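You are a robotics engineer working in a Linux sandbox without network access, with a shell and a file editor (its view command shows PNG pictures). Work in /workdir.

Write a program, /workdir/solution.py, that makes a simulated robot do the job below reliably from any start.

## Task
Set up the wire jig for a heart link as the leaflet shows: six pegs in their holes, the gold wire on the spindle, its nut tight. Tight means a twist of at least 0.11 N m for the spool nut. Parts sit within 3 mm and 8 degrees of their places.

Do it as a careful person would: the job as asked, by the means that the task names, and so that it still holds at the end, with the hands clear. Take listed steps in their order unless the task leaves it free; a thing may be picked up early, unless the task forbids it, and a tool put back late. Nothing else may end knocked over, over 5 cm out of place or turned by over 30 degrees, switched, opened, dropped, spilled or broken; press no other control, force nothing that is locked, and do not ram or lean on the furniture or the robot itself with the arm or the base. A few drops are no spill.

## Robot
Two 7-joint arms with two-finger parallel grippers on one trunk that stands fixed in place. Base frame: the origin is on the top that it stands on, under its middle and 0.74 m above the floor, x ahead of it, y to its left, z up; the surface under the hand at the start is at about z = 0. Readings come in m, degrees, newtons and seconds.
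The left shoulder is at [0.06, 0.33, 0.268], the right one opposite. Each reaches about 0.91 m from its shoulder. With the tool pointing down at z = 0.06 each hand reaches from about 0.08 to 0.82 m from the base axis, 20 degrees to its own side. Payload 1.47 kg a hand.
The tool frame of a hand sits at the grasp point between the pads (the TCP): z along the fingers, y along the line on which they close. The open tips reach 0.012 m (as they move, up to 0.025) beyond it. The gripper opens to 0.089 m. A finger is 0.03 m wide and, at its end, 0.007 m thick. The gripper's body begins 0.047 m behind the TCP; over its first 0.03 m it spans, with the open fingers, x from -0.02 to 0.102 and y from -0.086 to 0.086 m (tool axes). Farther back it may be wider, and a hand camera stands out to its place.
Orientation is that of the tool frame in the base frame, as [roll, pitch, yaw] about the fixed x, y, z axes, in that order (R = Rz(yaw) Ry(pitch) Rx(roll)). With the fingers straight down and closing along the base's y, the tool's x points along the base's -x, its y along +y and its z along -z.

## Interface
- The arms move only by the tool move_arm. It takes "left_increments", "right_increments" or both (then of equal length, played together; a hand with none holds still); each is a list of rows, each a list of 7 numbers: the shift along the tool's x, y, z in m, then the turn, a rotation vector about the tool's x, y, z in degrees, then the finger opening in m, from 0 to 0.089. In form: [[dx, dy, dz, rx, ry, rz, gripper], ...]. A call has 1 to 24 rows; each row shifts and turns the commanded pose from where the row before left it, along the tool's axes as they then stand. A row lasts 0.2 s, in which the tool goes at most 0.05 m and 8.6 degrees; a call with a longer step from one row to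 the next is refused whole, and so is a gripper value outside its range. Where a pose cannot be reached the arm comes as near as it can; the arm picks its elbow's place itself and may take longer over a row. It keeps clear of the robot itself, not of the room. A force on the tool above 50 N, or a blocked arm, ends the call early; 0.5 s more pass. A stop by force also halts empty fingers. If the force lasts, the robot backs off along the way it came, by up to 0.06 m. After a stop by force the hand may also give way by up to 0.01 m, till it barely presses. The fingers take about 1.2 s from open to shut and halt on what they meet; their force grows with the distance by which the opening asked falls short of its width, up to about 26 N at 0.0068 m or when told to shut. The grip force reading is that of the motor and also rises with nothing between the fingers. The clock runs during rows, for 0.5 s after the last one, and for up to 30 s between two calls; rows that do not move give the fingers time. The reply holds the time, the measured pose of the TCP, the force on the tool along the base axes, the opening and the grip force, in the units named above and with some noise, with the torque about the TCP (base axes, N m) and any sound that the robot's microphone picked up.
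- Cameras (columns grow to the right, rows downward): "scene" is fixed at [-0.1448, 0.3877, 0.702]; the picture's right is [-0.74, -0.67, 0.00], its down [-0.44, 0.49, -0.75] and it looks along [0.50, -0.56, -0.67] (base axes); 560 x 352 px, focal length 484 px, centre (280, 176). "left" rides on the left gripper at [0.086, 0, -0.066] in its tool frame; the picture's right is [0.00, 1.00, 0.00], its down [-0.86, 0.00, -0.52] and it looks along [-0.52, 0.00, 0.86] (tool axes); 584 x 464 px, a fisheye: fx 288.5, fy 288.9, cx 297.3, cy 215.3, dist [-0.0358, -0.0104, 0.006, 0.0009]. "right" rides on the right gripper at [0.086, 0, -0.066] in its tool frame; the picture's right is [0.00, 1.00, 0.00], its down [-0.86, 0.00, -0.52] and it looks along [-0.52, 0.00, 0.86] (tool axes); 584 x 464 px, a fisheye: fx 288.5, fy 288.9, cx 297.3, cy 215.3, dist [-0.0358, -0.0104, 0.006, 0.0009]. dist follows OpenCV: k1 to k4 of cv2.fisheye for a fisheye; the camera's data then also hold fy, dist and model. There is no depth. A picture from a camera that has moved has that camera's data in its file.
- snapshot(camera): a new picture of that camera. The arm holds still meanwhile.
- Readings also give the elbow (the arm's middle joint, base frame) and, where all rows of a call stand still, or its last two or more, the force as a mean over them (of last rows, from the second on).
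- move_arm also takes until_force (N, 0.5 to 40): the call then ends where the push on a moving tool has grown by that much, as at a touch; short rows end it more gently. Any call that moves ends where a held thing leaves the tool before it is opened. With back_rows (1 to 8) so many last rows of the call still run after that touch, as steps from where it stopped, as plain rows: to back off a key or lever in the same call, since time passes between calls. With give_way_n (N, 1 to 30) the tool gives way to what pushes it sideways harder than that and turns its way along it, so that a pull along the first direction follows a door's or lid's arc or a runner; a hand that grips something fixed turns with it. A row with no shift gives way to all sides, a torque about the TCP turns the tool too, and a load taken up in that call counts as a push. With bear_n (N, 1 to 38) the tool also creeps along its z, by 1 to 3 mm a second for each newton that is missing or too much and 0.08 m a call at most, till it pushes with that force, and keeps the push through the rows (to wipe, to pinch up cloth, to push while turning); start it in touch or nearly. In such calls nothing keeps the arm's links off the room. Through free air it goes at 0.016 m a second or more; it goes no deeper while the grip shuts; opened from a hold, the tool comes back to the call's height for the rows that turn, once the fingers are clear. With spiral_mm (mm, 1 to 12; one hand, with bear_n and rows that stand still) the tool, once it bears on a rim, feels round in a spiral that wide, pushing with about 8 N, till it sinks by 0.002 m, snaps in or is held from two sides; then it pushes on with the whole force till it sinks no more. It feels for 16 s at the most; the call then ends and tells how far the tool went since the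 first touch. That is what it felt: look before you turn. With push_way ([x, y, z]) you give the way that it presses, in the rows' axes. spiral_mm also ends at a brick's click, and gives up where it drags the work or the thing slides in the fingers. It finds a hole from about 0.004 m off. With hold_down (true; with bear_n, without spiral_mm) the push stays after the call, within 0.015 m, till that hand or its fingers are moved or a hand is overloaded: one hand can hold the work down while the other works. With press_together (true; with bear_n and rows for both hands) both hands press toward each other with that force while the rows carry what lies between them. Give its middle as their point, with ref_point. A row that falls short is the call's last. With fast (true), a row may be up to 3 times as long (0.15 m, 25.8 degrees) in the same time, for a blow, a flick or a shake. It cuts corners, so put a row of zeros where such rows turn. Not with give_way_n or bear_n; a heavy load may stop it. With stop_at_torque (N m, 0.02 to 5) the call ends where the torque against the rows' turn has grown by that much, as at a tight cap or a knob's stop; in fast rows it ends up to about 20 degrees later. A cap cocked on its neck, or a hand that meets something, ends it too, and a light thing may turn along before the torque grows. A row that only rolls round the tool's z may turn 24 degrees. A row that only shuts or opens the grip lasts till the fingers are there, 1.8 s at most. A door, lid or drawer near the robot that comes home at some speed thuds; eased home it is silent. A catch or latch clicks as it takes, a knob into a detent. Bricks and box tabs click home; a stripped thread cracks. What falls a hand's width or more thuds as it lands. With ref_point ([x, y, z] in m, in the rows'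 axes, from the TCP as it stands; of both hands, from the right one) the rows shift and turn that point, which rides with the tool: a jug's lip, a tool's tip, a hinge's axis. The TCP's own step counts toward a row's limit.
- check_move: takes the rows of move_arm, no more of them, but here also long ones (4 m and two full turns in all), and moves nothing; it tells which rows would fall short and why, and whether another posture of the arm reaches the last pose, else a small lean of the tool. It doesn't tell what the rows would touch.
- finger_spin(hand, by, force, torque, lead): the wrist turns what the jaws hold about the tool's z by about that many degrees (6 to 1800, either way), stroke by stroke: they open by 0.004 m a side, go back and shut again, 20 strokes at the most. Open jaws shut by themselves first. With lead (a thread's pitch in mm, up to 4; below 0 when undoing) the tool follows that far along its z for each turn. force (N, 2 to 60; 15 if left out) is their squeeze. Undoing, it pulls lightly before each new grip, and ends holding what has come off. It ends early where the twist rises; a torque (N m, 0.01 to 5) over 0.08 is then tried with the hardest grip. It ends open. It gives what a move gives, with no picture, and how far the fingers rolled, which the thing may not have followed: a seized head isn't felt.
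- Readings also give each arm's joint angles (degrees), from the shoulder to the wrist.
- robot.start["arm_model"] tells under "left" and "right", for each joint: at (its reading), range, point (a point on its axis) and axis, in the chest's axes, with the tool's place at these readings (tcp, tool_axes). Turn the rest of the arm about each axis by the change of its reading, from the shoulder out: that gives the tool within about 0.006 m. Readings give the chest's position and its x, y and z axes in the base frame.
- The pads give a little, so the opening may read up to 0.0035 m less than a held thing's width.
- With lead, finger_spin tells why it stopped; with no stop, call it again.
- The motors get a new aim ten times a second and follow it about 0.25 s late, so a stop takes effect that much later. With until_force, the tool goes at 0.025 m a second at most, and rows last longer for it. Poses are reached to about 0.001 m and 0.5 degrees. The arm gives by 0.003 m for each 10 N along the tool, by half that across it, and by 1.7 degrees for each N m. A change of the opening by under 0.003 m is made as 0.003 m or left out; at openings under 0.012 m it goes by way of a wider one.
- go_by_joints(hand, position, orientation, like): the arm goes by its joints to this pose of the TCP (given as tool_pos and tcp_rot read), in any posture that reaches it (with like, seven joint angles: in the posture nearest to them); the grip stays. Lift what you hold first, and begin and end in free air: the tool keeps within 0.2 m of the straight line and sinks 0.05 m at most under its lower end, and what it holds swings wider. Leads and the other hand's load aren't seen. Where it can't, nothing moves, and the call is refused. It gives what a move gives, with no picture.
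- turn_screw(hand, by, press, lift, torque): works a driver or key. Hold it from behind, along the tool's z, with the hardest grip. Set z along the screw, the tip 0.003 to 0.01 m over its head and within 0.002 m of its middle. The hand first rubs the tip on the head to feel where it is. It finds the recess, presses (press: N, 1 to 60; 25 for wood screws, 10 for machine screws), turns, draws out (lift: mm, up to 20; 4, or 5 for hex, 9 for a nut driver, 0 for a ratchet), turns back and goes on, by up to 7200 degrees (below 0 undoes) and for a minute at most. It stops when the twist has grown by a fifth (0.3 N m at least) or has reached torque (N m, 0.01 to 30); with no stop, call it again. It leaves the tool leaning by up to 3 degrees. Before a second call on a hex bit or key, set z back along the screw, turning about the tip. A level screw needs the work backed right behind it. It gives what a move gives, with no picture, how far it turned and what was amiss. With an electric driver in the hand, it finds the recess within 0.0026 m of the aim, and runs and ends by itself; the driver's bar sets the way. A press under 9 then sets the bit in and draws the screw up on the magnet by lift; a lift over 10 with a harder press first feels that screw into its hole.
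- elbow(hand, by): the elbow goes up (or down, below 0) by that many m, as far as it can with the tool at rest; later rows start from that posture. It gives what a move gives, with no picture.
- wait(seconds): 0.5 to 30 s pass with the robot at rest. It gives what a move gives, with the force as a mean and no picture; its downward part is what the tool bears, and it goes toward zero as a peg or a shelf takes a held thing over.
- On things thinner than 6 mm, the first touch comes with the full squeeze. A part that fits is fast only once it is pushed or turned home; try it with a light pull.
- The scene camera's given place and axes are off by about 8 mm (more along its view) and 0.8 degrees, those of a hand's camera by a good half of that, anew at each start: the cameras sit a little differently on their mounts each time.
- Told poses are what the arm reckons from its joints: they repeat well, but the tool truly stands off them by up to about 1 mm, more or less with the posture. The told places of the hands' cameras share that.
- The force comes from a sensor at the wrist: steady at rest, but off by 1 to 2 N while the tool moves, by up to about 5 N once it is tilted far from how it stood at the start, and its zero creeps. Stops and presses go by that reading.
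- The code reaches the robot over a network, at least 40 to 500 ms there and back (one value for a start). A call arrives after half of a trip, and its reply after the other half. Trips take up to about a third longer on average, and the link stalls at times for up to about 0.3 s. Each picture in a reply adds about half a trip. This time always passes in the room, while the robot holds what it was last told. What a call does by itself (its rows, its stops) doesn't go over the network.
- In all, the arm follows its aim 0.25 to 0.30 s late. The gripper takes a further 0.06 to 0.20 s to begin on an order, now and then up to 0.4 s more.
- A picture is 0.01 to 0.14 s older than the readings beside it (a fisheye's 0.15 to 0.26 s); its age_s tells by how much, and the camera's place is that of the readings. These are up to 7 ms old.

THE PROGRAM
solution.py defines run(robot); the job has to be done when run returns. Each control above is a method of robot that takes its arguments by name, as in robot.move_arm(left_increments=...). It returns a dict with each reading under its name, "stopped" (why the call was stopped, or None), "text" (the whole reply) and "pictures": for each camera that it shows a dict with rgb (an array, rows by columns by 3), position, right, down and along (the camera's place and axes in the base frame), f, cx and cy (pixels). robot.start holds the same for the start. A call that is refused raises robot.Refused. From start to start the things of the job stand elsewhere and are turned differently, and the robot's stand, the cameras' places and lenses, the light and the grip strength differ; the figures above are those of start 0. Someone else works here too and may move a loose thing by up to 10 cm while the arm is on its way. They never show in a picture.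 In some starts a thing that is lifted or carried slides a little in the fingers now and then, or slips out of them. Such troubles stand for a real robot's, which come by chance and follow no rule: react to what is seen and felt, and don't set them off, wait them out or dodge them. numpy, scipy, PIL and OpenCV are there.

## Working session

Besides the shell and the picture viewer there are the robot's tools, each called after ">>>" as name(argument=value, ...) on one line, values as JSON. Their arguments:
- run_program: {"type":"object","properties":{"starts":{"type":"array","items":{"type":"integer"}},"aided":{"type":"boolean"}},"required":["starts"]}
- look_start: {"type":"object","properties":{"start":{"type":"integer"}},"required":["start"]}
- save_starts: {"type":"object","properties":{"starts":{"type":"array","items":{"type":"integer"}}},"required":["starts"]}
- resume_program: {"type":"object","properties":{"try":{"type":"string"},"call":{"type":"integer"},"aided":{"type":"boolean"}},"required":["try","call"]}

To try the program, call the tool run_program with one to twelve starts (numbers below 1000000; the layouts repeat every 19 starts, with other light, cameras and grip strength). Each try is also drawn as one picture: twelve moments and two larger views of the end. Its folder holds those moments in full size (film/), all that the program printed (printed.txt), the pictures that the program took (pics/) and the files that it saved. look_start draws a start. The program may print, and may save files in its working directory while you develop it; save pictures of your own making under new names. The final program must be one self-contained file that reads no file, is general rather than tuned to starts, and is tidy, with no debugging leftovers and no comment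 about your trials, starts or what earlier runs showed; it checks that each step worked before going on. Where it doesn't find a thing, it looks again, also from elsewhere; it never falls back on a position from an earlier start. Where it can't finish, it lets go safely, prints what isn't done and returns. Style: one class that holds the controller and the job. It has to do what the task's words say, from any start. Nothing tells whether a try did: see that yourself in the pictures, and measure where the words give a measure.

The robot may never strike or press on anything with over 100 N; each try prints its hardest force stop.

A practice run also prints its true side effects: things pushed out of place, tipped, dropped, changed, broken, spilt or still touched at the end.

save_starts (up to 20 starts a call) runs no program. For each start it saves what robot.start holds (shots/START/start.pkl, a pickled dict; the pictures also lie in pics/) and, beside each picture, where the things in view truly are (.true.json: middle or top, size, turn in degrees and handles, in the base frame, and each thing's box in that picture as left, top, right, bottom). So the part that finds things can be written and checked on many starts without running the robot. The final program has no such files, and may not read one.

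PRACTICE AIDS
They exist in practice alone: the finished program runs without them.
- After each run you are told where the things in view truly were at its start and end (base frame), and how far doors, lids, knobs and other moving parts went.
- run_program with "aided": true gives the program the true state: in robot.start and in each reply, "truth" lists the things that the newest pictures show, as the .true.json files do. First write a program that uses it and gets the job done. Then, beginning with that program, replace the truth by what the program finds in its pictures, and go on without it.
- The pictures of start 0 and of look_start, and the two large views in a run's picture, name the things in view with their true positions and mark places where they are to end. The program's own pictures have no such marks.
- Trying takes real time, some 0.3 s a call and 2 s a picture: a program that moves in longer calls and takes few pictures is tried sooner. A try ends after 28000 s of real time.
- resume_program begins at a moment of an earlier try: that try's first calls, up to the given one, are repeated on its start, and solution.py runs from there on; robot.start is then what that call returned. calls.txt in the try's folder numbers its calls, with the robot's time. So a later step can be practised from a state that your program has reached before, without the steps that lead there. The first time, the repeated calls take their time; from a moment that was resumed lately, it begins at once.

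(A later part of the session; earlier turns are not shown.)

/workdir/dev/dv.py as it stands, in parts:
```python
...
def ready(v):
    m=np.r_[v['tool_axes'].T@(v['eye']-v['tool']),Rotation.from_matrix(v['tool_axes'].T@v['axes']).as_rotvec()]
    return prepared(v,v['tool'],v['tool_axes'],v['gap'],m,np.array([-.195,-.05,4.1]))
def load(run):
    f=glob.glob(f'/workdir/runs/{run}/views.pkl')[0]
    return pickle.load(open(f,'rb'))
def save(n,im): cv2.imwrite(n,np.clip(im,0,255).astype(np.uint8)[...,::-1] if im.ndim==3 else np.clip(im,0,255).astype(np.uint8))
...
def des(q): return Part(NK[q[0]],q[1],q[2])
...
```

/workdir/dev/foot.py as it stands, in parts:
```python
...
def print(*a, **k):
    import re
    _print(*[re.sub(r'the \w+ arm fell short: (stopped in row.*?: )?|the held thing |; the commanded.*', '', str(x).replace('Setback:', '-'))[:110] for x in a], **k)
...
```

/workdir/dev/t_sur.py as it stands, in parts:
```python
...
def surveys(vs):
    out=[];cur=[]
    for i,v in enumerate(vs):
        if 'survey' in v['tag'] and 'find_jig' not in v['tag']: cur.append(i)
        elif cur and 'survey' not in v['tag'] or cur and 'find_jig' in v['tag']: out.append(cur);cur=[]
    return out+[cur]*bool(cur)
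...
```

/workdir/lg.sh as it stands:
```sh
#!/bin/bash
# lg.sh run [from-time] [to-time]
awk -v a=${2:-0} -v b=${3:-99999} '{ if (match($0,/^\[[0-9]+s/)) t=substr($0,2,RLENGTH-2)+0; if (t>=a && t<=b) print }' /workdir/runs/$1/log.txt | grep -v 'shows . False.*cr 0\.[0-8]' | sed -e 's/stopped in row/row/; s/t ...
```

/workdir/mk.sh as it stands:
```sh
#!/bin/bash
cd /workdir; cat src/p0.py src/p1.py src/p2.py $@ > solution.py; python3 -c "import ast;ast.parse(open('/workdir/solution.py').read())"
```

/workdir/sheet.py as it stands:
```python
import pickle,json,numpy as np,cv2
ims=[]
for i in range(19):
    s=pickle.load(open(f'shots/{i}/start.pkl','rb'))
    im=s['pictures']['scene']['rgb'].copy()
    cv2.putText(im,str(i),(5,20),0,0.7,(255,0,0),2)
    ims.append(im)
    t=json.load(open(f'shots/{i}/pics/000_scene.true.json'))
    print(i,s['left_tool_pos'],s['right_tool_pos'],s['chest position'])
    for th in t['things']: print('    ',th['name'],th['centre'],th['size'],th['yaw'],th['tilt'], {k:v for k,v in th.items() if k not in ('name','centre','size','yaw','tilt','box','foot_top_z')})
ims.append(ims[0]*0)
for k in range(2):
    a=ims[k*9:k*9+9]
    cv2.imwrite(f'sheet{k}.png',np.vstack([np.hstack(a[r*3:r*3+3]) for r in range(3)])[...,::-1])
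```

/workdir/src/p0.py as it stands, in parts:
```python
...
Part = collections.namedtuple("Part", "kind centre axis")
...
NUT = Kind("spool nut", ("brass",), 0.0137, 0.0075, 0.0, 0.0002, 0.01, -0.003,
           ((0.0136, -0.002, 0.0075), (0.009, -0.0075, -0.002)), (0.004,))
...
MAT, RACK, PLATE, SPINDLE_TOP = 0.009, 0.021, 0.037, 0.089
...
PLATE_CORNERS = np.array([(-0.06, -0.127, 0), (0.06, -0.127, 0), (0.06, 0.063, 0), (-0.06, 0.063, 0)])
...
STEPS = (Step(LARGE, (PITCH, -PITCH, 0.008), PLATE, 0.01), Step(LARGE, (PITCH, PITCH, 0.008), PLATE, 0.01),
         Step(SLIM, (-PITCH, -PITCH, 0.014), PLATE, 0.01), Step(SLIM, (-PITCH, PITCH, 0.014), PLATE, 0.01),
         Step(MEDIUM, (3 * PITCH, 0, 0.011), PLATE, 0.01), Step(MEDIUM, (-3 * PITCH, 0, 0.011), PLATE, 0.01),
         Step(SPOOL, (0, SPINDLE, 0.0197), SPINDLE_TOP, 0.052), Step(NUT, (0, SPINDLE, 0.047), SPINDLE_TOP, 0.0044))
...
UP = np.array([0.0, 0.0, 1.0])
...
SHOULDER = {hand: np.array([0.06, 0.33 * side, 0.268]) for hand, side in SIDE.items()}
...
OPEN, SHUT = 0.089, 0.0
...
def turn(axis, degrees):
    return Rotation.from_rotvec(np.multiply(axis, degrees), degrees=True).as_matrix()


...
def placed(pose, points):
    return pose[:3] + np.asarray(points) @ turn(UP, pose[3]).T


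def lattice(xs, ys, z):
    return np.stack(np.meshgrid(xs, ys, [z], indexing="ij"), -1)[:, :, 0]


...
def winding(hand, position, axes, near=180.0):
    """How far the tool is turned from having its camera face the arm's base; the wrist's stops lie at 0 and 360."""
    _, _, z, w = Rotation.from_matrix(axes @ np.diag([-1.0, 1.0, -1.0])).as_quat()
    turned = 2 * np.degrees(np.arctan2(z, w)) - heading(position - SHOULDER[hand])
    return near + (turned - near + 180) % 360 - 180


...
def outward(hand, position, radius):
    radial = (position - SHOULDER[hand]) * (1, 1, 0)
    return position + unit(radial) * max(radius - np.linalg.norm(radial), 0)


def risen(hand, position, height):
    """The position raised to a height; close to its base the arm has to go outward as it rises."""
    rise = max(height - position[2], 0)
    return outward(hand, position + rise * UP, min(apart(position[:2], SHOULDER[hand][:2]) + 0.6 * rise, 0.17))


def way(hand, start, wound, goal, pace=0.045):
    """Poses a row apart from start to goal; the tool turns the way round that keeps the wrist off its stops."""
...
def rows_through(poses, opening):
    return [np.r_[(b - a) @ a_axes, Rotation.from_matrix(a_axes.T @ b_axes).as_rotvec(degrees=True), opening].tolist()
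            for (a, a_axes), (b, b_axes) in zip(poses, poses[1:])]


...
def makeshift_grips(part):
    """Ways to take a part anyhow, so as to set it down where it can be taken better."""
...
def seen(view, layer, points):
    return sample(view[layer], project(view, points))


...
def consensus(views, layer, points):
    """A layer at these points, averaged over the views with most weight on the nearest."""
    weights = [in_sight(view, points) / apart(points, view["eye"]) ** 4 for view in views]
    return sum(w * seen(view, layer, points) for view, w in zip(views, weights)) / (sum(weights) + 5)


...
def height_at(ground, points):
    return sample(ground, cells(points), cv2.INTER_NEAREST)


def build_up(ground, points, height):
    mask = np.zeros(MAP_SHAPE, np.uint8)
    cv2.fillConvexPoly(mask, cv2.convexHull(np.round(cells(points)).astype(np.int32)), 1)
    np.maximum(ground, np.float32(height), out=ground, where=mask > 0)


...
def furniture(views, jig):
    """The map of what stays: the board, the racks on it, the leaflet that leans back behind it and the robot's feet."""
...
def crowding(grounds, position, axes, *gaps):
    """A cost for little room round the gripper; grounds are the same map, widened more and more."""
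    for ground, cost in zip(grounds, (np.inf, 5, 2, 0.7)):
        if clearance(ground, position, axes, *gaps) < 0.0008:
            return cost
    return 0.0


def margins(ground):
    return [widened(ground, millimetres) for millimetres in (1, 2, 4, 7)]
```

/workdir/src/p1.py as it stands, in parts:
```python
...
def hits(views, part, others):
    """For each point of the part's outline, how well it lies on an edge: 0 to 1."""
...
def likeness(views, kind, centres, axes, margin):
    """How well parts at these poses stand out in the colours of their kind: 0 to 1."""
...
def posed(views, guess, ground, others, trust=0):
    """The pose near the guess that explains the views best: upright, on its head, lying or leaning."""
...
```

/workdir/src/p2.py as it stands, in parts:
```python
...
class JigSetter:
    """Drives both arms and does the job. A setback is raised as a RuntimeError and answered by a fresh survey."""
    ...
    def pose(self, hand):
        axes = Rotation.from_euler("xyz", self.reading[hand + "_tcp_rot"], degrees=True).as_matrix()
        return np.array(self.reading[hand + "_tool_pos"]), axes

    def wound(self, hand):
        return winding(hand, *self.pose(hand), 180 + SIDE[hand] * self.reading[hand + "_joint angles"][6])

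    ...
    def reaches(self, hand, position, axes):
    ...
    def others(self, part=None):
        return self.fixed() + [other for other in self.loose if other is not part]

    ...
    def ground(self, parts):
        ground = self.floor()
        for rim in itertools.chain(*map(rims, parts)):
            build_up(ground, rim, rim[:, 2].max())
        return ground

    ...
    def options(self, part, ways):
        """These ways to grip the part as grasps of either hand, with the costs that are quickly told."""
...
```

>>> run_program(starts=[19,24], aided=true)

```text
start 19: the program ran to its end; ended at 2096 s after 1422 calls; force stops 0; side effects: none; picture: runs/018_start19/film.png
truly, at the start (base frame, m): large peg middle [0.235, 0.001, 0.022], turned -156.0 degrees; large peg middle [0.417, -0.067, 0.022], turned -140.0 degrees; slim peg middle [0.32, 0.115, 0.03], turned -90.0 degrees; slim peg middle [0.24, 0.17, 0.03], turned -90.0 degrees; medium peg middle [0.364, 0.159, 0.025], turned 45.0 degrees; medium peg middle [0.357, 0.104, 0.025], turned -18.0 degrees; jig spool middle [0.331, -0.279, 0.029], turned -52.0 degrees; spool nut middle [0.152, -0.336, 0.017], turned 31.0 degrees; leaflet middle [0.569, -0.152, 0.133], turned -91.0 degrees; wire jig middle [0.285, -0.13, 0.049], turned -90.0 degrees; work board middle [0.3, -0.13, 0.011], turned -90.0 degrees
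truly, at the end (base frame, m): large peg middle [0.299, -0.084, 0.04], turned -155.0 degrees; large peg middle [0.299, -0.112, 0.04], turned -94.0 degrees; slim peg middle [0.271, -0.084, 0.046], turned 14.0 degrees; slim peg middle [0.271, -0.112, 0.046], turned 121.0 degrees; medium peg middle [0.243, -0.098, 0.043], turned 150.0 degrees; medium peg middle [0.327, -0.098, 0.043], turned -93.0 degrees; jig spool middle [0.285, -0.192, 0.057], turned -68.0 degrees; spool nut middle [0.152, -0.336, 0.017], turned 31.0 degrees; wire jig middle [0.285, -0.13, 0.049], turned -90.0 degrees; work board middle [0.3, -0.13, 0.011], turned -90.0 degrees; leaflet middle [0.569, -0.152, 0.133], turned -91.0 degrees
- the spool nut can't be reached.
- the spool nut can't be reached.
- the spool nut isn't where it was seen.
- the spool nut can't be reached.
- the spool nut isn't where it was seen.
- the spool nut isn't where it was seen.
- the spool nut can't be reached.
- the spool nut can't be reached.
- the fingers didn't close on the spool nut.
Not done: spool nut.
time 2095.8 views 275 cpu 307

start 24: the program ran to its end; ended at 795 s after 491 calls; force stops 0; side effects: none; picture: runs/018_start24/film.png
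truly, at the start (base frame, m): large peg middle [0.397, 0.059, 0.022], turned -51.0 degrees; large peg middle [0.449, -0.069, 0.022], turned -33.0 degrees; slim peg middle [0.37, 0.165, 0.03], turned -90.0 degrees; slim peg middle [0.29, 0.22, 0.03], turned -90.0 degrees; medium peg middle [0.313, 0.164, 0.025], turned -11.0 degrees; medium peg middle [0.427, 0.148, 0.025], turned 124.0 degrees; jig spool middle [0.463, -0.18, 0.029], turned 103.0 degrees; spool nut middle [0.192, -0.325, 0.012], turned -59.0 degrees; wire jig middle [0.335, -0.08, 0.049], turned -90.0 degrees; work board middle [0.35, -0.08, 0.011], turned -90.0 degrees; leaflet middle [0.615, -0.101, 0.133], turned -90.0 degrees
truly, at the end (base frame, m): large peg middle [0.349, -0.062, 0.04], turned -141.0 degrees; large peg middle [0.349, -0.034, 0.04], turned 148.0 degrees; slim peg middle [0.321, -0.062, 0.046], turned 45.0 degrees; slim peg middle [0.356, 0.081, 0.013], turned -103.0 degrees; medium peg middle [0.313, 0.164, 0.025], turned -11.0 degrees; jig spool middle [0.463, -0.18, 0.029], turned 103.0 degrees; spool nut middle [0.192, -0.325, 0.012], turned -59.0 degrees; work board middle [0.35, -0.08, 0.011], turned -90.0 degrees; wire jig middle [0.335, -0.08, 0.049], turned -90.0 degrees; leaflet middle [0.615, -0.101, 0.133], turned -90.0 degrees
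- left the tool
- the fingers didn't close on the slim peg.
- the fingers didn't close on the slim peg.
GAVE UP
time 795.0 views 96 cpu 180
```

```bash
cd /workdir && ./lg.sh 018_start24 | tail -70; ./lg.sh 018_start19 | grep -n "STEP 7" | head -2
```

```text
 spool nut [192.8 -326.4 11.4] t48 err[0.8 -1.4 -0.6] tt49
 large peg [448.3 -67.7 27.] t0 err[-0.7 1.3 0.] tt0
 large peg [395.6 59.4 27.1] t0 err[-1.4 0.4 0.1] tt0
 medium peg [311.2 163.9 30.] t0 err[-1.8 -0.1 -0.] tt0
 medium peg [426.2 148.4 30.] t0 err[-0.8 0.4 -0.] tt0
 slim peg [369.5 165.2 35.] t0 err[-0.5 0.2 -0.] tt0
 slim peg [288. 219.8 35.] t0 err[-2. -0.2 -0.] tt0
[125s v21] STEP 0 large peg
[162s v22] plan large peg [396.4 59.1 27.] t0 err[-0.6 0.1 0.] tt0 -> seat left rho 129 lean 0 gap 38 
[168s v23] plan large peg [396.8 58.9 27.] t0 err[-0.2 -0.1 -0.] tt0 -> seat left rho 129 lean 0 gap 38 
[178s v24] close left large peg [397.1 59.1 27.] t0 err[0.1 0.1 -0.] tt0 gap 22.1 local [0.7 0.2 20.4]
[185s v25] in_hand d [-0.3 -0. 0.] ang 0.0 cr 1.39 foot 80.1 err[0.4 0.2 0.1] tt0
[190s v26] in_hand d [-0.2 0. -0.] ang 0.2 cr 1.33 foot 43.3 err[0.7 -0. -0.7] tt0
[198s v26] stop left [349.9 -62.4 65.3] [-0.5, 1.9, 0.6] row 7 (left hand): touch
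[202s v27] shows 0 True [-0.3 -0.2 -0.2] t 1 cr 1.58
[202s v27] STEP 1 large peg
[213s v28] plan large peg [448.4 -68.9 27.] t0 err[-0.6 0.1 0.] tt0 -> seat right rho 236 lean 0 gap 38 
[218s v29] plan large peg [449. -68.6 27.] t0 err[-0. 0.4 -0.] tt0 -> seat right rho 236 lean 0 gap 38 
[231s v30] close right large peg [449.1 -68.5 26.9] t0 err[0.1 0.5 -0.1] tt0 gap 22.1 local [-0.1 0.1 20.4]
[240s v31] in_hand d [-0. 0. 0.6] ang -0.3 cr 1.34 foot 79.1 err[-0.1 0.4 -0.9] tt0
[245s v32] in_hand d [-0. 0. 0.2] ang -0.1 cr 1.53 foot 42.9 err[0.5 0.4 -1.1] tt0
[251s v32] stop right [349.5 -33.5 65.5] [-0.3, -0.1, 0.8] row 7 (right hand): touch
[255s v33] shows 1 True [-0. -0.6 0.6] t 1 cr 1.46
[255s v33] STEP 2 slim peg
[268s v34] plan slim peg [369.6 164.9 35.] t0 err[-0.4 -0.1 -0.] tt0 -> seat left rho 102 lean 10 gap 24 
[273s v35] plan slim peg [370.1 164.9 35.] t0 err[0.1 -0.1 0.] tt0 -> seat left rho 102 lean 10 gap 24 
[284s v36] close left slim peg [370.2 164.9 35.] t0 err[0.2 -0.1 0.] tt0 gap 8.0 local [0.4 -0.2 27.3]
[292s v37] in_hand d [-0. 0. 0.] ang 10.2 cr 1.59 foot 68.9 err[0.4 0.4 -0.1] tt0
[296s v38] in_hand d [-0.1 -0. -0.] ang 10.1 cr 1.50 foot 42.5 err[0.6 -0.3 -0.5] tt0
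[303s v38] stop left [316.9 -64.3 78.] [-0.3, 0.2, 0.3] row 7 (left hand): touch
[307s v39] shows 2 True [-0. 0.3 -0.] t 2 cr 1.46
[307s v39] STEP 3 slim peg
[313s v40] plan slim peg [288.7 219.6 35.] t0 err[-1.3 -0.4 -0.] tt0 -> seat left rho 85 lean 10 gap 24 
[320s v41] plan slim peg [289.8 219.9 35.] t0 err[-0.2 -0.1 0.] tt0 -> seat left rho 85 lean 10 gap 24 
[333s v42] close left slim peg [289.8 220. 35.] t0 err[-0.2 -0. 0.] tt0 gap 8.0 local [-0.9 0.1 26.7]
[340s v42] stop left [318.7 10.6 120.7] [0.1, 0.1, -0.1] row 13 (left hand): the held thing left the tool; the comma | 
[340s v42] SETBACK the left arm fell short: row 13 (left hand): the held thing left the tool; the commanded pose is now the measured one do/do/seat/bring/travel/go
[406s v52] survey 10 views cpu 23 done [0, 1, 2] jig [334.4 -47.8 36.6 0.5] 
 spool [463.4 -178.5 28.4] t0 err[0.4 1.5 -0.6] tt0
 spool nut [192.6 -326.1 10.6] t50 err[0.6 -1.1 -1.4] tt49
 medium peg [311.4 163.7 30.] t0 err[-1.6 -0.3 -0.] tt0
 medium peg [426.2 148.4 30.] t0 err[-0.8 0.4 -0.] tt0
 slim peg [358.3 76.3 25.9] t53 err[-1.3 -3. 9.9] tt90
[406s v52] STEP 3 slim peg
[433s v53] plan slim peg [352.9 82. 33.] t0 err[-3.1 1. 15.] tt90 -> seat left rho 130 lean 10 gap 24 
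[439s v54] plan slim peg [351.9 82. 33.] t0 err[-4.1 1. 15.] tt90 -> seat left rho 130 lean 10 gap 24 
[452s v55] close left slim peg [351.6 81.4 33.] t0 err[-4.4 0.4 15.] tt90 gap 16.0 local [0.8 0.1 26.6]
[452s v55] SETBACK the fingers didn't close on the slim peg do/do/fetch/pick_up/close_on/close_on
[515s v65] survey 10 views cpu 26 done [0, 1, 2] jig [334.5 -47.8 36.3 0.5] 
 spool [463.2 -178.3 28.4] t0 err[0.2 1.7 -0.6] tt0
 spool nut [192.5 -326.6 11.4] t51 err[0.5 -1.6 -0.6] tt49
 medium peg [425.8 148.6 30.] t0 err[-1.2 0.6 0.] tt0
 medium peg [311.4 163.6 30.] t0 err[-1.6 -0.4 -0.] tt0
 slim peg [355.9 81.2 13.] t90 err[4.7 -1.3 -0.] tt90
[515s v65] STEP 3 slim peg
[544s v66] plan slim peg [353. 82.2 35.] t0 err[-3. 1.2 17.] tt90 -> seat left rho 115 lean 10 gap 24 
[550s v67] plan slim peg [352.7 82.2 35.] t0 err[-3.3 1.2 17.] tt90 -> seat left rho 115 lean 10 gap 24 
[562s v68] close left slim peg [352.7 82.2 35.] t0 err[-3.3 1.2 17.] tt90 gap 16.0 local [-0.4 -0.1 27.1]
[562s v68] SETBACK the fingers didn't close on the slim peg do/do/fetch/pick_up/close_on/close_on
[740s v92] survey 24 views cpu 72 done [0, 1, 2] jig [334.5 -48. 36.2 0.6] 
 spool [463.2 -178.3 28.5] t0 err[0.2 1.7 -0.5] tt0
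 spool nut [192.7 -325.9 11.8] t53 err[0.7 -0.9 -0.2] tt49
 medium peg [426.7 148.3 30.] t0 err[-0.3 0.3 -0.] tt0
 medium peg [312.7 163.6 30.] t0 err[-0.3 -0.4 -0.] tt0
 slim peg [351.6 81.8 13.] t90 err[0.6 0.6 -0.] tt90
[740s v92] STEP 3 slim peg
[777s v93] plan slim peg [350.7 80.8 33.] t0 err[-5.3 -0.2 15.] tt90 -> seat left rho 115 lean 10 gap 24 
[783s v94] plan slim peg [350.6 80.9 33.] t0 err[-5.4 -0.1 15.] tt90 -> seat left rho 115 lean 10 gap 24 
[795s v95] close left slim peg [350.5 80.9 33.] t0 err[-5.5 -0.1 15.] tt90 gap 16.0 local [-0.7 0.4 27.7]
[795s v95] SETBACK the fingers didn't close on the slim peg do/do/fetch/pick_up/close_on/close_on
73:[515s v64] STEP 7 spool nut
78:[688s v89] STEP 7 spool nut
```

```bash
cd /workdir && cat dev/sheet.py; cd dev && python3 sheet.py 70 018_start24:53,54,55,66,67,93,94,95:353,82,20
```

```text
from dv import *
# sheet.py half run:idx[,idx]:where ...   where = x,y,z (mm) or 'h' (between the fingers)
half=int(sys.argv[1]); ims=[]
for a in sys.argv[2:]:
    run,idx,w=a.split(':'); vs=load(run)
    for i in map(int,idx.split(',')):
        v=vs[i]; P=v['tool']+v['tool_axes'][:,2]*.025 if w=='h' else [float(x)/1e3 for x in w.split(',')]
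        im=crop(v,P,half,160/half,1.2); cv2.putText(im,f'{run[9:]}:{i}',(5,20),0,.6,(255,255,0),2); ims.append(im)
save('/workdir/a.png',grid(ims,min(len(ims),5)))
```

View /workdir/a.png

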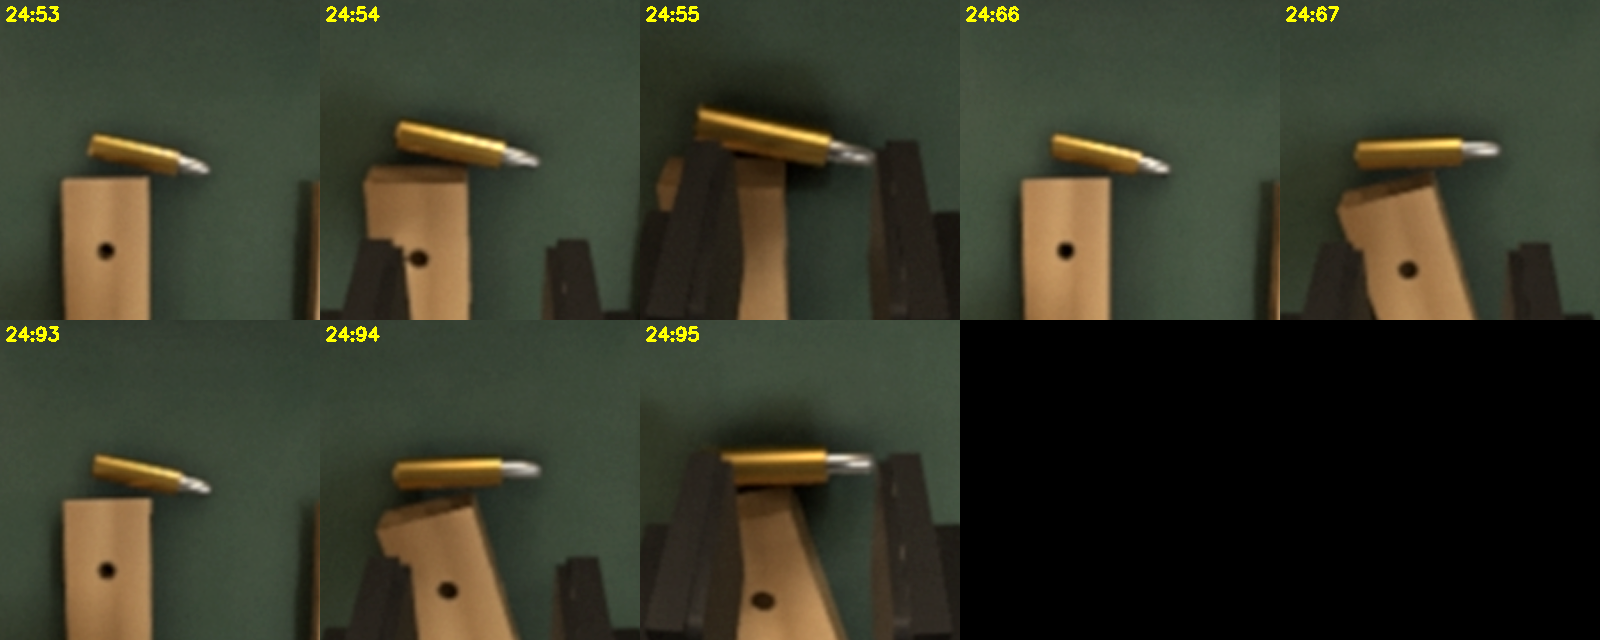

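```bash
cd /workdir/dev && cat > t1.py <<'E'
from t_sur import *
import dv
vs=load('018_start24'); idx=surveys(vs)[2]; V=[ready(vs[i]) for i in idx]; jig=vs[idx[-1]]['jig']
fl,foot=furniture(V,jig); build_up(fl,placed(jig,PLATE_CORNERS),PLATE)
W=[dict(ready(vs[i]),floor=fl) for i in (66,)]
s=des([p for p in vs[66]['loose'] if p[0]=='slim peg'][0]); print(s)
le=dv.loose_evidence
def spy(views,p,o):
    r=le(views,p,o); print((p.centre*1e3).round(1),p.axis.round(2),'%.1f'%r,len(hits(views,p,o)),'%.1f'%(25*len(views)*likeness(views,p.kind,p.centre[None],p.axis[None],.0015)[0])); return r
dv.loose_evidence=spy
q=posed(W,s,fl,[],10)
P=lattice(np.arange(.2,.5,.0005),np.arange(0,.3,.0005),0.)
im=consensus(V,'colour',P+UP*.021) if False else None
top=seen(W[0],'colour',P+UP*RACK); h=height_at(fl,P)
top[(h>.015)&(cv2.erode(h,np.ones((3,3)))<.015)]=(255,0,0)
save('/workdir/a.png',top)
E
python3 t1.py
```

```text
Part(kind=Kind(name='slim peg', colours=('brass',), radius=0.004, half=0.014, pin=0.01, bevel=0.00035, depth=0.013, shank=-0.003, cylinders=((0.004, -0.014, 0.014), (0.002, -0.024, -0.014)), rings=()), centre=array([0.3559, 0.0812, 0.013 ]), axis=array([-0.9583,  0.2859,  0.    ]))
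[354.8  81.3  13. ] [-0.96  0.28  0.  ] 1.4 28 13.7
[354.   82.6  33. ] [ 0. -0.  1.] 5.0 50 21.8
[354.2  82.5  35. ] [-0.  0.  1.] 2.8 50 21.8
[352.8  82.1  23. ] [-0. -0. -1.] 14.3 69 21.5
[354.3  82.6  35. ] [ 0. -0. -1.] -0.3 75 21.4
[359.5  80.5  25. ] [ 0.98 -0.22 -0.  ] 7.2 76 17.6
[359.4  80.7  25. ] [-0.96  0.26  0.  ] 5.6 76 17.1
[359.4  80.   25. ] [ 1.   -0.04  0.  ] -10.3 74 15.8
[359.   79.8  25. ] [-1.    0.08  0.  ] -0.8 74 16.9
[355.2  81.5  23. ] [ 0.18  0.01 -0.98] 7.8 59 17.3
[352.9  82.1  23. ] [-0.  0.  1.] 17.2 44 21.6
[353.   82.2  35. ] [0. 0. 1.] 19.4 50 21.8
[352.9  83.7  35. ] [ 0. -0. -1.] -13.6 73 17.4
[352.9  83.7  35. ] [ 0. -0. -1.] -13.6 73 17.4
[353.   82.2  35. ] [0. 0. 1.] 19.4 50 21.8
[366.2  78.9  13. ] [-0.98  0.22 -0.  ] -4.1 38 0.0
[366.2  79.1  13. ] [ 0.98 -0.21 -0.  ] -2.4 51 0.0
[360.9  80.   13. ] [-0.97  0.22  0.  ] 6.4 25 0.0
[361.2  79.9  13. ] [ 0.98 -0.19  0.  ] 14.0 47 0.0
[351.9  82.3  13. ] [-0.95  0.32 -0.  ] 5.2 29 12.9
[352.1  82.2  13. ] [ 0.94 -0.33 -0.  ] -0.7 55 13.0
[345.1  84.7  13. ] [-0.93  0.36  0.  ] -2.4 35 8.9
[345.   84.7  13. ] [ 0.93 -0.36 -0.  ] -13.2 62 8.8
```

View /workdir/a.png

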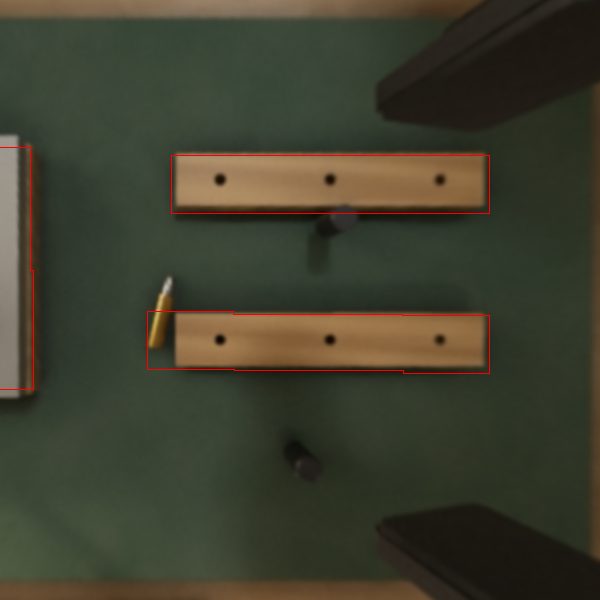

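```bash
cd /workdir && ./lg.sh 018_start19 500 | cut -c1-150
```

```text
[510s v63] stop right [285.4 -191.9 79.2] [0.0, -0.4, 0.8] row 11 (right hand): touch
[515s v64] shows 6 True [0.4 -0.3 0.1] t 1 cr 1.72
[515s v64] STEP 7 spool nut
[522s v65] plan spool nut [152.4 -337.1 16.5] t0 err[0.4 -1.1 -0.5] tt0 NONE 16
[522s v65] SETBACK the spool nut can't be reached do/do/fetch/pick_up/close_look/plan/plan
[688s v89] survey 24 views cpu 20 done [0, 1, 2, 3, 4, 5, 6] jig [284.9 -98.3 36.5 0.1] 
 spool nut [152.6 -336.5 16.4] t0 err[0.6 -0.5 -0.6] tt0
[688s v89] STEP 7 spool nut
[700s v90] plan spool nut [152.3 -337. 16.5] t0 err[0.3 -1. -0.5] tt0 -> move right rho 183 lean -30 gap 43 
[712s v91] plan spool nut [152.1 -336.4 16.5] t0 err[0.1 -0.4 -0.5] tt0 NONE 17
[712s v91] SETBACK the spool nut can't be reached do/do/fetch/pick_up/close_look/plan/plan
[879s v115] survey 24 views cpu 27 done [0, 1, 2, 3, 4, 5, 6] jig [284.9 -98.3 36.6 0.] 
 spool nut [272.8 -95.8 72.5] t0 err[120.8 240.2 55.5] tt0
[879s v115] STEP 7 spool nut
[896s v116] plan spool nut [272.7 -95.7 72.5] t0 err[120.7 240.3 55.5] tt0 -> seat right rho 237 lean 0 gap 43 
[903s v117] SETBACK the spool nut isn't where it was seen do/do/fetch/pick_up/close_look
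[1076s v141] survey 24 views cpu 33 done [0, 1, 2, 3, 4, 5, 6] jig [284.8 -98.3 36.5 0.1] 
 spool nut [152.5 -336.5 16.4] t0 err[0.5 -0.5 -0.6] tt0
[1076s v141] STEP 7 spool nut
[1096s v142] plan spool nut [152.8 -336.8 16.5] t0 err[0.8 -0.8 -0.5] tt0 -> move right rho 177 lean -30 gap 43 no 1
[1109s v143] plan spool nut [152.7 -336.3 16.5] t0 err[0.7 -0.3 -0.5] tt0 NONE 18
[1109s v143] SETBACK the spool nut can't be reached do/do/fetch/pick_up/close_look/plan/plan
[1281s v167] survey 24 views cpu 28 done [0, 1, 2, 3, 4, 5, 6] jig [285.1 -98.3 36.7 0.] 
 spool nut [272.6 -96. 72.5] t0 err[120.6 240. 55.5] tt0
[1281s v167] STEP 7 spool nut
[1297s v168] plan spool nut [273. -95.7 72.5] t0 err[121. 240.3 55.5] tt0 -> seat right rho 237 lean 0 gap 43 
[1304s v169] SETBACK the spool nut isn't where it was seen do/do/fetch/pick_up/close_look
[1469s v193] survey 24 views cpu 29 done [0, 1, 2, 3, 4, 5, 6] jig [285. -98.3 36.6 0.1] 
 spool nut [272.2 -95.3 66.7] t9 err[120.2 240.7 49.7] tt0
[1469s v193] STEP 7 spool nut
[1484s v194] plan spool nut [264.3 -94.5 66.6] t90 err[112.3 241.5 49.6] tt0 -> pass right rho 295 lean -10 gap 43 
[1493s v195] SETBACK the spool nut isn't where it was seen do/do/fetch/pick_up/close_look
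[1662s v219] survey 24 views cpu 27 done [0, 1, 2, 3, 4, 5, 6] jig [284.8 -98.1 36.5 0.1] 
 spool nut [152.9 -336.4 16.4] t0 err[0.9 -0.4 -0.6] tt0
[1662s v219] STEP 7 spool nut
[1677s v220] plan spool nut [152.2 -336.8 16.5] t0 err[0.2 -0.8 -0.5] tt0 -> move right rho 179 lean -30 gap 43 
[1690s v221] plan spool nut [152.3 -336.4 16.5] t0 err[0.3 -0.4 -0.5] tt0 NONE 17
[1690s v221] SETBACK the spool nut can't be reached do/do/fetch/pick_up/close_look/plan/plan
[1862s v245] survey 24 views cpu 25 done [0, 1, 2, 3, 4, 5, 6] jig [284.9 -98.1 36.7 0.1] 
 spool nut [152.7 -336.4 16.4] t0 err[0.7 -0.4 -0.6] tt0
[1862s v245] STEP 7 spool nut
[1875s v246] plan spool nut [152.6 -336.9 16.5] t0 err[0.6 -0.9 -0.5] tt0 -> move right rho 185 lean -30 gap 43 
[1886s v247] plan spool nut [152.3 -336.5 16.5] t0 err[0.3 -0.5 -0.5] tt0 NONE 16
[1886s v247] SETBACK the spool nut can't be reached do/do/fetch/pick_up/close_look/plan/plan
[2054s v271] survey 24 views cpu 23 done [0, 1, 2, 3, 4, 5, 6] jig [285.1 -98.3 36.7 0.1] 
 spool nut [272.3 -95.9 66.5] t0 err[120.3 240.1 49.5] tt0
[2054s v271] STEP 7 spool nut
[2068s v272] plan spool nut [278.9 -93.2 66.6] t90 err[126.9 242.8 49.6] tt0 -> pass right rho 162 lean -10 gap 43 
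[2076s v273] plan spool nut [279. -93.5 66.6] t90 err[127. 242.5 49.6] tt0 -> pass right rho 161 lean -10 gap 43 
[2089s v274] close right spool nut [279. -93.7 66.6] t90 err[127. 242.3 49.6] tt0 gap 34.8 local [-17.2 0.6 26.2]
[2089s v274] SETBACK the fingers didn't close on the spool nut do/do/fetch/pick_up/close_on/close_on
```

```bash
cd /workdir && cat dev/kin.py; grep -n "nut" runs/012_start0/log.txt | tail -12 | cut -c1-170; grep -n "check_move" runs/018_start19/calls.txt | sed -n '1,200p' | awk -F: '{printf "%s ", $1}'; echo; sed -n '318,330p' runs/018_start19/calls.txt | cut -c1-200
```

```text
import pickle,numpy as np,sys
sys.path.insert(0,'/workdir/src')
from p0 import *
np.set_printoptions(precision=3,suppress=True,linewidth=200)
M=pickle.load(open('/workdir/shots/0/start.pkl','rb'))['arm_model']
def fk(h,q):
    m=M[h];R=np.eye(3);t=np.zeros(3);pts=[]
    for a,p,ax,qi in zip(m['at'],m['point'],m['axis'],q):
        pts.append(R@p+t+[0,0,.268])
        r=turn(unit(np.array(ax)),qi-a); t=R@(p-r@p)+t; R=R@r
    return R@m['tcp']+t+[0,0,.268],R@np.array(m['tool_axes']),np.array(pts)
def ik(h,p,R,q0=None,j3=0):
    lo,hi=np.array(M[h]['range']).T
    best=None
    for j7 in ([-120,0,120] if q0 is None else [0]):
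        q=np.array([30,0,0,90,0,80,j7.__float__()]) if q0 is None else q0
        def f(q):
            a,B,_=fk(h,q); return np.r_[(a-p)*1e3,Rotation.from_matrix(R.T@B).as_rotvec(degrees=True)*3,(q[2]-j3)*.02]
        r=least_squares(f,q,bounds=(lo,hi))
        if best is None or r.cost<best.cost-1e-3: best=r
    return best.x,np.linalg.norm(best.fun[:6])
if __name__=='__main__':
    for s in range(19):
        st=pickle.load(open(f'/workdir/shots/{s}/start.pkl','rb'));print(s,st['left_joint angles'],st['right_joint angles'])
    for name,h,p,y,l in [('park','left',(.33,.44,.22),90,15),('park','right',(.33,-.44,.22),-90,15),
      ('taker','right',(.36,-.02,.2),-90,90),('taker','right',(.36,-.12,.2),-90,90),('taker','right',(.40,-.02,.2),-90,90),('taker','right',(.36,-.02,.28),-90,90),('giverH','left',(.36,.03,.2),90,90),('giverV','left',(.36,.02,.22),270,0),
      ('taker45','right',(.36,-.02,.2),-90,45),('giver45','left',(.36,.02,.22),270,-45),
      ('nut','right',(.152,-.336,.037),0,50),('nut','right',(.152,-.336,.037),30,50),('nut','right',(.152,-.336,.037),180,-30),('nut','right',(.152,-.336,.037),180,-20),('nut','right',(.19,-.325,.037),180,-10),('nut','right',(.23,-.33,.037),180,0)]:
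        q,e=ik(h,np.array(p),pointing_down(y,l));print(name,h,p,y,l,q.round(0),round(e,2),'elbow',fk(h,q)[2][3],'wrist',fk(h,q)[2][5])
91 96 134 139 170 171 178 207 208 209 214 215 242 243 248 249 277 282 316 323 355 356 357 358 359 360 361 362 363 364 365 366 367 368 369 370 487 494 495 496 497 498 499 500 501 502 503 504 505 506 507 508 509 510 626 747 748 755 756 757 758 759 760 761 762 763 764 765 766 767 768 769 770 771 772 887 1007 1008 1130 1137 1138 1139 1140 1141 1142 1143 1144 1145 1146 1147 1148 1149 1150 1151 1152 1153 1267 1274 1275 1276 1277 1278 1279 1280 1281 1282 1283 1284 1285 1286 1287 1288 1289 1404 1410 
318 470.8 s move_arm
319 472.3 s move_arm
320 473.2 s move_arm
321 474.4 s wait
322 474.6 s snapshot
323 476.2 s check_move
324 477.1 s move_arm
325 478.2 s move_arm
326 481.8 s move_arm
327 483.0 s wait
328 483.2 s snapshot
329 485.5 s move_arm
330 486.8 s waitgrep: runs/012_start0/log.txt: No such file or directory
```

```bash
cd /workdir && cat > dev/exp.py <<'E'

np.set_printoptions(precision=1, suppress=True, linewidth=200)
def run(robot):
    j = JigSetter(robot); j.parked = {'left'}; hand = 'right'
    print(j.pose(hand)[0]*1e3, j.reading['right_joint angles'])
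    part = Part(NUT, np.array([.1524, -.3371, .0165]), UP)
    seen_ = set()
    for ways in (grips, makeshift_grips):
        for cost, g in sorted(j.options(part, ways(part)), key=first):
            key = g.hand, *g.axes.ravel().round(2)
            if cost == np.inf or key in seen_: continue
            seen_.add(key); position, axes = g.position, g.axes
            above = outward(hand, position, 0.29) + 0.1 * UP, axes
            poses = way(hand, j.pose(hand), j.wound(hand), above)[:-1:6] + [above]
            poses += [(place, axes) for place in (risen(hand, position, 0.13), position - 0.04 * axes[:, 2], position, risen(hand, position, position[2] + 0.018))]
            v = robot.check_move(**{hand + "_increments": rows_through(poses, OPEN)})
            print('%.1f' % cost, g.purpose, 'rho %.0f lean %.0f' % (winding(hand, position, axes), np.degrees(np.arcsin(axes[2, 0]))), position*1e3, len(poses)-1, v['text'][:330].replace('\n', ' '))
            if len(seen_) > 9: return
E
./mk.sh dev/exp.py
```

```text
(no output)
```

>>> resume_program(try="018_start19", call=354)

```text
start 19: the program ran to its end; ended at 525 s after 10 calls; force stops 0; side effects: none; picture: runs/019_start19/film.png
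truly, at the start (base frame, m): large peg middle [0.235, 0.001, 0.022], turned -156.0 degrees; large peg middle [0.417, -0.067, 0.022], turned -140.0 degrees; slim peg middle [0.32, 0.115, 0.03], turned -90.0 degrees; slim peg middle [0.24, 0.17, 0.03], turned -90.0 degrees; medium peg middle [0.364, 0.159, 0.025], turned 45.0 degrees; medium peg middle [0.357, 0.104, 0.025], turned -18.0 degrees; jig spool middle [0.331, -0.279, 0.029], turned -52.0 degrees; spool nut middle [0.152, -0.336, 0.017], turned 31.0 degrees; leaflet middle [0.569, -0.152, 0.133], turned -91.0 degrees; wire jig middle [0.285, -0.13, 0.049], turned -90.0 degrees; work board middle [0.3, -0.13, 0.011], turned -90.0 degrees
truly, at the end (base frame, m): large peg middle [0.299, -0.084, 0.04], turned -155.0 degrees; large peg middle [0.299, -0.112, 0.04], turned -94.0 degrees; slim peg middle [0.271, -0.084, 0.046], turned 14.0 degrees; slim peg middle [0.271, -0.112, 0.046], turned 121.0 degrees; medium peg middle [0.243, -0.098, 0.043], turned 150.0 degrees; medium peg middle [0.327, -0.098, 0.043], turned -93.0 degrees; jig spool middle [0.285, -0.192, 0.057], turned -68.0 degrees; spool nut middle [0.152, -0.336, 0.017], turned 31.0 degrees; wire jig middle [0.285, -0.13, 0.049], turned -90.0 degrees; work board middle [0.3, -0.13, 0.011], turned -90.0 degrees
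[ 273.6 -496.   140.4] [-32.9, -24.9, -12.8, 154.8, 6.3, 60.0, -137.6]
3.6 move rho 310 lean 45 [ 158.3 -347.4   28.4] 6 right hand would fall short: row 4, 5, 6 (row 4: the arm would meet the robot's body; short by 0.012 m and 0.0 degrees; no clear posture reaches the last pose from here)
4.0 move rho 324 lean 45 [ 160.8 -345.5   28.4] 6 right hand would fall short: row 5, 6 (row 5: the arm would meet the robot's body; short by 0.033 m and 0.0 degrees; no clear posture reaches the last pose from here; it does with the tool turned by [-15.0, 15.0, 21.0] degrees about the base axes)
4.1 move rho 184 lean -30 [ 160.8 -337.1   31.1] 7 every row is in reach
4.2 move rho 170 lean -30 [ 160.5 -339.3   31.1] 7 every row is in reach
4.2 move rho 198 lean -30 [ 160.5 -334.9   31.1] 7 right hand would fall short: row 6, 7 (row 6: the arm would meet the robot's body; short by 0.025 m and 0.0 degrees; no clear posture reaches the last pose from here; it does with the tool turned by [13.0, 3.0, -8.0] degrees about the base axes)
4.4 move rho 296 lean 45 [ 155.5 -348.6   28.4] 5 right hand would fall short: row 3, 4, 5 (row 3: the arm would meet the robot's body; short by 0.033 m and 0.0 degrees; no clear posture reaches the last pose from here)
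4.5 move rho 156 lean -30 [ 159.7 -341.3   31.1] 8 right hand would fall short: row 7, 8 (row 7: the arm would meet the robot's body; short by 0.03 m and 0.0 degrees; no clear posture reaches the last pose from here; it does with the tool turned by [-13.0, -5.0, 5.0] degrees about the base axes)
4.5 move rho 212 lean -30 [ 159.7 -332.9   31.1] 7 right hand would fall short: row 6, 7 (row 6: the arm would meet the robot's body; short by 0.042 m and 0.0 degrees; no clear posture reaches the last pose from here)
4.6 move rho 323 lean 30 [ 158.3 -343.    31.1] 6 right hand would fall short: row 4, 5, 6 (row 4: the arm would meet the robot's body; short by 0.009 m and 0.0 degrees; no clear posture reaches the last pose from here)
4.9 move rho 44 lean 45 [ 160.8 -328.7   28.4] 10 right hand would fall short: row 3, 9, 10 (row 3: joint 2, 4 at its end (1 is at the shoulder); short by 0.027 m and 32.0 degrees; no clear posture reaches the last pose from here)
```

```bash
cd /workdir && cat > dev/exp.py <<'E'

np.set_printoptions(precision=1, suppress=True, linewidth=200)
def run(robot):
    j = JigSetter(robot); j.parked = {'left'}; hand = 'right'
    j.jig = np.array([.2849, -.0983, .0366, 0]); j.done = list(STEPS[:7])
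    build_up(j.furniture, np.array([[.1, -.4], [.5, -.4], [.5, .3], [.1, .3]]), MAT)
    circle = np.array([turn(UP, a)[0] for a in range(0, 360, 15)])
    for middle in SHOULDER.values():
        build_up(j.furniture, middle + 0.065 * circle, 0.015)
        build_up(j.furniture, middle + 0.05 * circle, 0.4)
    part = Part(NUT, np.array([.1524, -.3371, .0165]), UP)
    grounds = margins(j.ground(j.others()))
    n = 0
    for cost, g in sorted(j.options(part, makeshift_grips(part)), key=first):
        rho, lean = winding(g.hand, g.position, g.axes), np.degrees(np.arcsin(g.axes[2, 0]))
        if cost == np.inf or abs(rho - 180) > 8 or g.gap < .04: continue
        c = [crowding(grounds, g.position - b * g.axes[:, 2], g.axes, g.gap, g.width) for b in (0, .02)]
        print('%.1f' % cost, 'rho %.0f lean %.0f' % (rho, lean), g.position*1e3, c, j.reaches(hand, g.position, g.axes))
        n += 1
        if n > 22: break
E
./mk.sh dev/exp.py
```

```text
(no output)
```

>>> resume_program(try="018_start19", call=354)

```text
start 19: the program ran to its end; ended at 527 s after 19 calls; force stops 0; side effects: none; picture: runs/020_start19/film.png
truly, at the start (base frame, m): large peg middle [0.235, 0.001, 0.022], turned -156.0 degrees; large peg middle [0.417, -0.067, 0.022], turned -140.0 degrees; slim peg middle [0.32, 0.115, 0.03], turned -90.0 degrees; slim peg middle [0.24, 0.17, 0.03], turned -90.0 degrees; medium peg middle [0.364, 0.159, 0.025], turned 45.0 degrees; medium peg middle [0.357, 0.104, 0.025], turned -18.0 degrees; jig spool middle [0.331, -0.279, 0.029], turned -52.0 degrees; spool nut middle [0.152, -0.336, 0.017], turned 31.0 degrees; leaflet middle [0.569, -0.152, 0.133], turned -91.0 degrees; wire jig middle [0.285, -0.13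, 0.049], turned -90.0 degrees; work board middle [0.3, -0.13, 0.011], turned -90.0 degrees
truly, at the end (base frame, m): large peg middle [0.299, -0.084, 0.04], turned -155.0 degrees; large peg middle [0.299, -0.112, 0.04], turned -94.0 degrees; slim peg middle [0.271, -0.084, 0.046], turned 14.0 degrees; slim peg middle [0.271, -0.112, 0.046], turned 121.0 degrees; medium peg middle [0.243, -0.098, 0.043], turned 150.0 degrees; medium peg middle [0.327, -0.098, 0.043], turned -93.0 degrees; jig spool middle [0.285, -0.192, 0.057], turned -68.0 degrees; spool nut middle [0.152, -0.336, 0.017], turned 31.0 degrees; wire jig middle [0.285, -0.13, 0.049], turned -90.0 degrees; work board middle [0.3, -0.13, 0.011], turned -90.0 degrees
4.1 rho 184 lean -30 [ 160.8 -337.1   31.1] [inf, 0.0] True
4.9 rho 184 lean -30 [ 162.3 -337.1   33.7] [inf, 0.0] True
5.5 rho 184 lean -30 [ 166.9 -337.1   27.6] [inf, 0.0] True
6.1 rho 184 lean -30 [ 154.7 -337.1   34.6] [inf, 0.0] False
6.2 rho 184 lean -30 [ 163.3 -337.1   35.4] [inf, 0.0] True
6.3 rho 184 lean -30 [ 168.4 -337.1   30.2] [inf, 0.0] True
6.9 rho 184 lean -30 [ 156.2 -337.1   37.2] [inf, 0.0] False
7.7 rho 184 lean -30 [ 169.4 -337.1   31.9] [inf, 0.0] True
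8.3 rho 184 lean -30 [ 157.2 -337.1   38.9] [0.0, 0.0] False
8.6 rho 185 lean -30 [ 150.  -337.1   37.3] [inf, 0.0] False
9.4 rho 184 lean -30 [ 151.5 -337.1   39.9] [0.0, 0.0] False
10.0 rho 184 lean -30 [ 152.5 -337.1   41.6] [0.0, 0.0] False
10.0 rho 184 lean -30 [ 171.6 -337.1   24.8] [inf, 0.0] True
10.1 rho 184 lean -30 [ 165.8 -337.1   39.7] [0.0, 0.0] True
10.8 rho 184 lean -30 [ 173.1 -337.1   27.4] [inf, 0.0] True
11.5 rho 184 lean -30 [ 171.9 -337.1   36.2] [inf, 0.0] True
12.2 rho 184 lean -30 [ 174.1 -337.1   29.1] [inf, 0.0] True
12.2 rho 184 lean -30 [ 159.7 -337.1   43.2] [0.0, 0.0] False
13.8 rho 184 lean -30 [ 155.  -337.1   46. ] [0.0, 0.0] False
```

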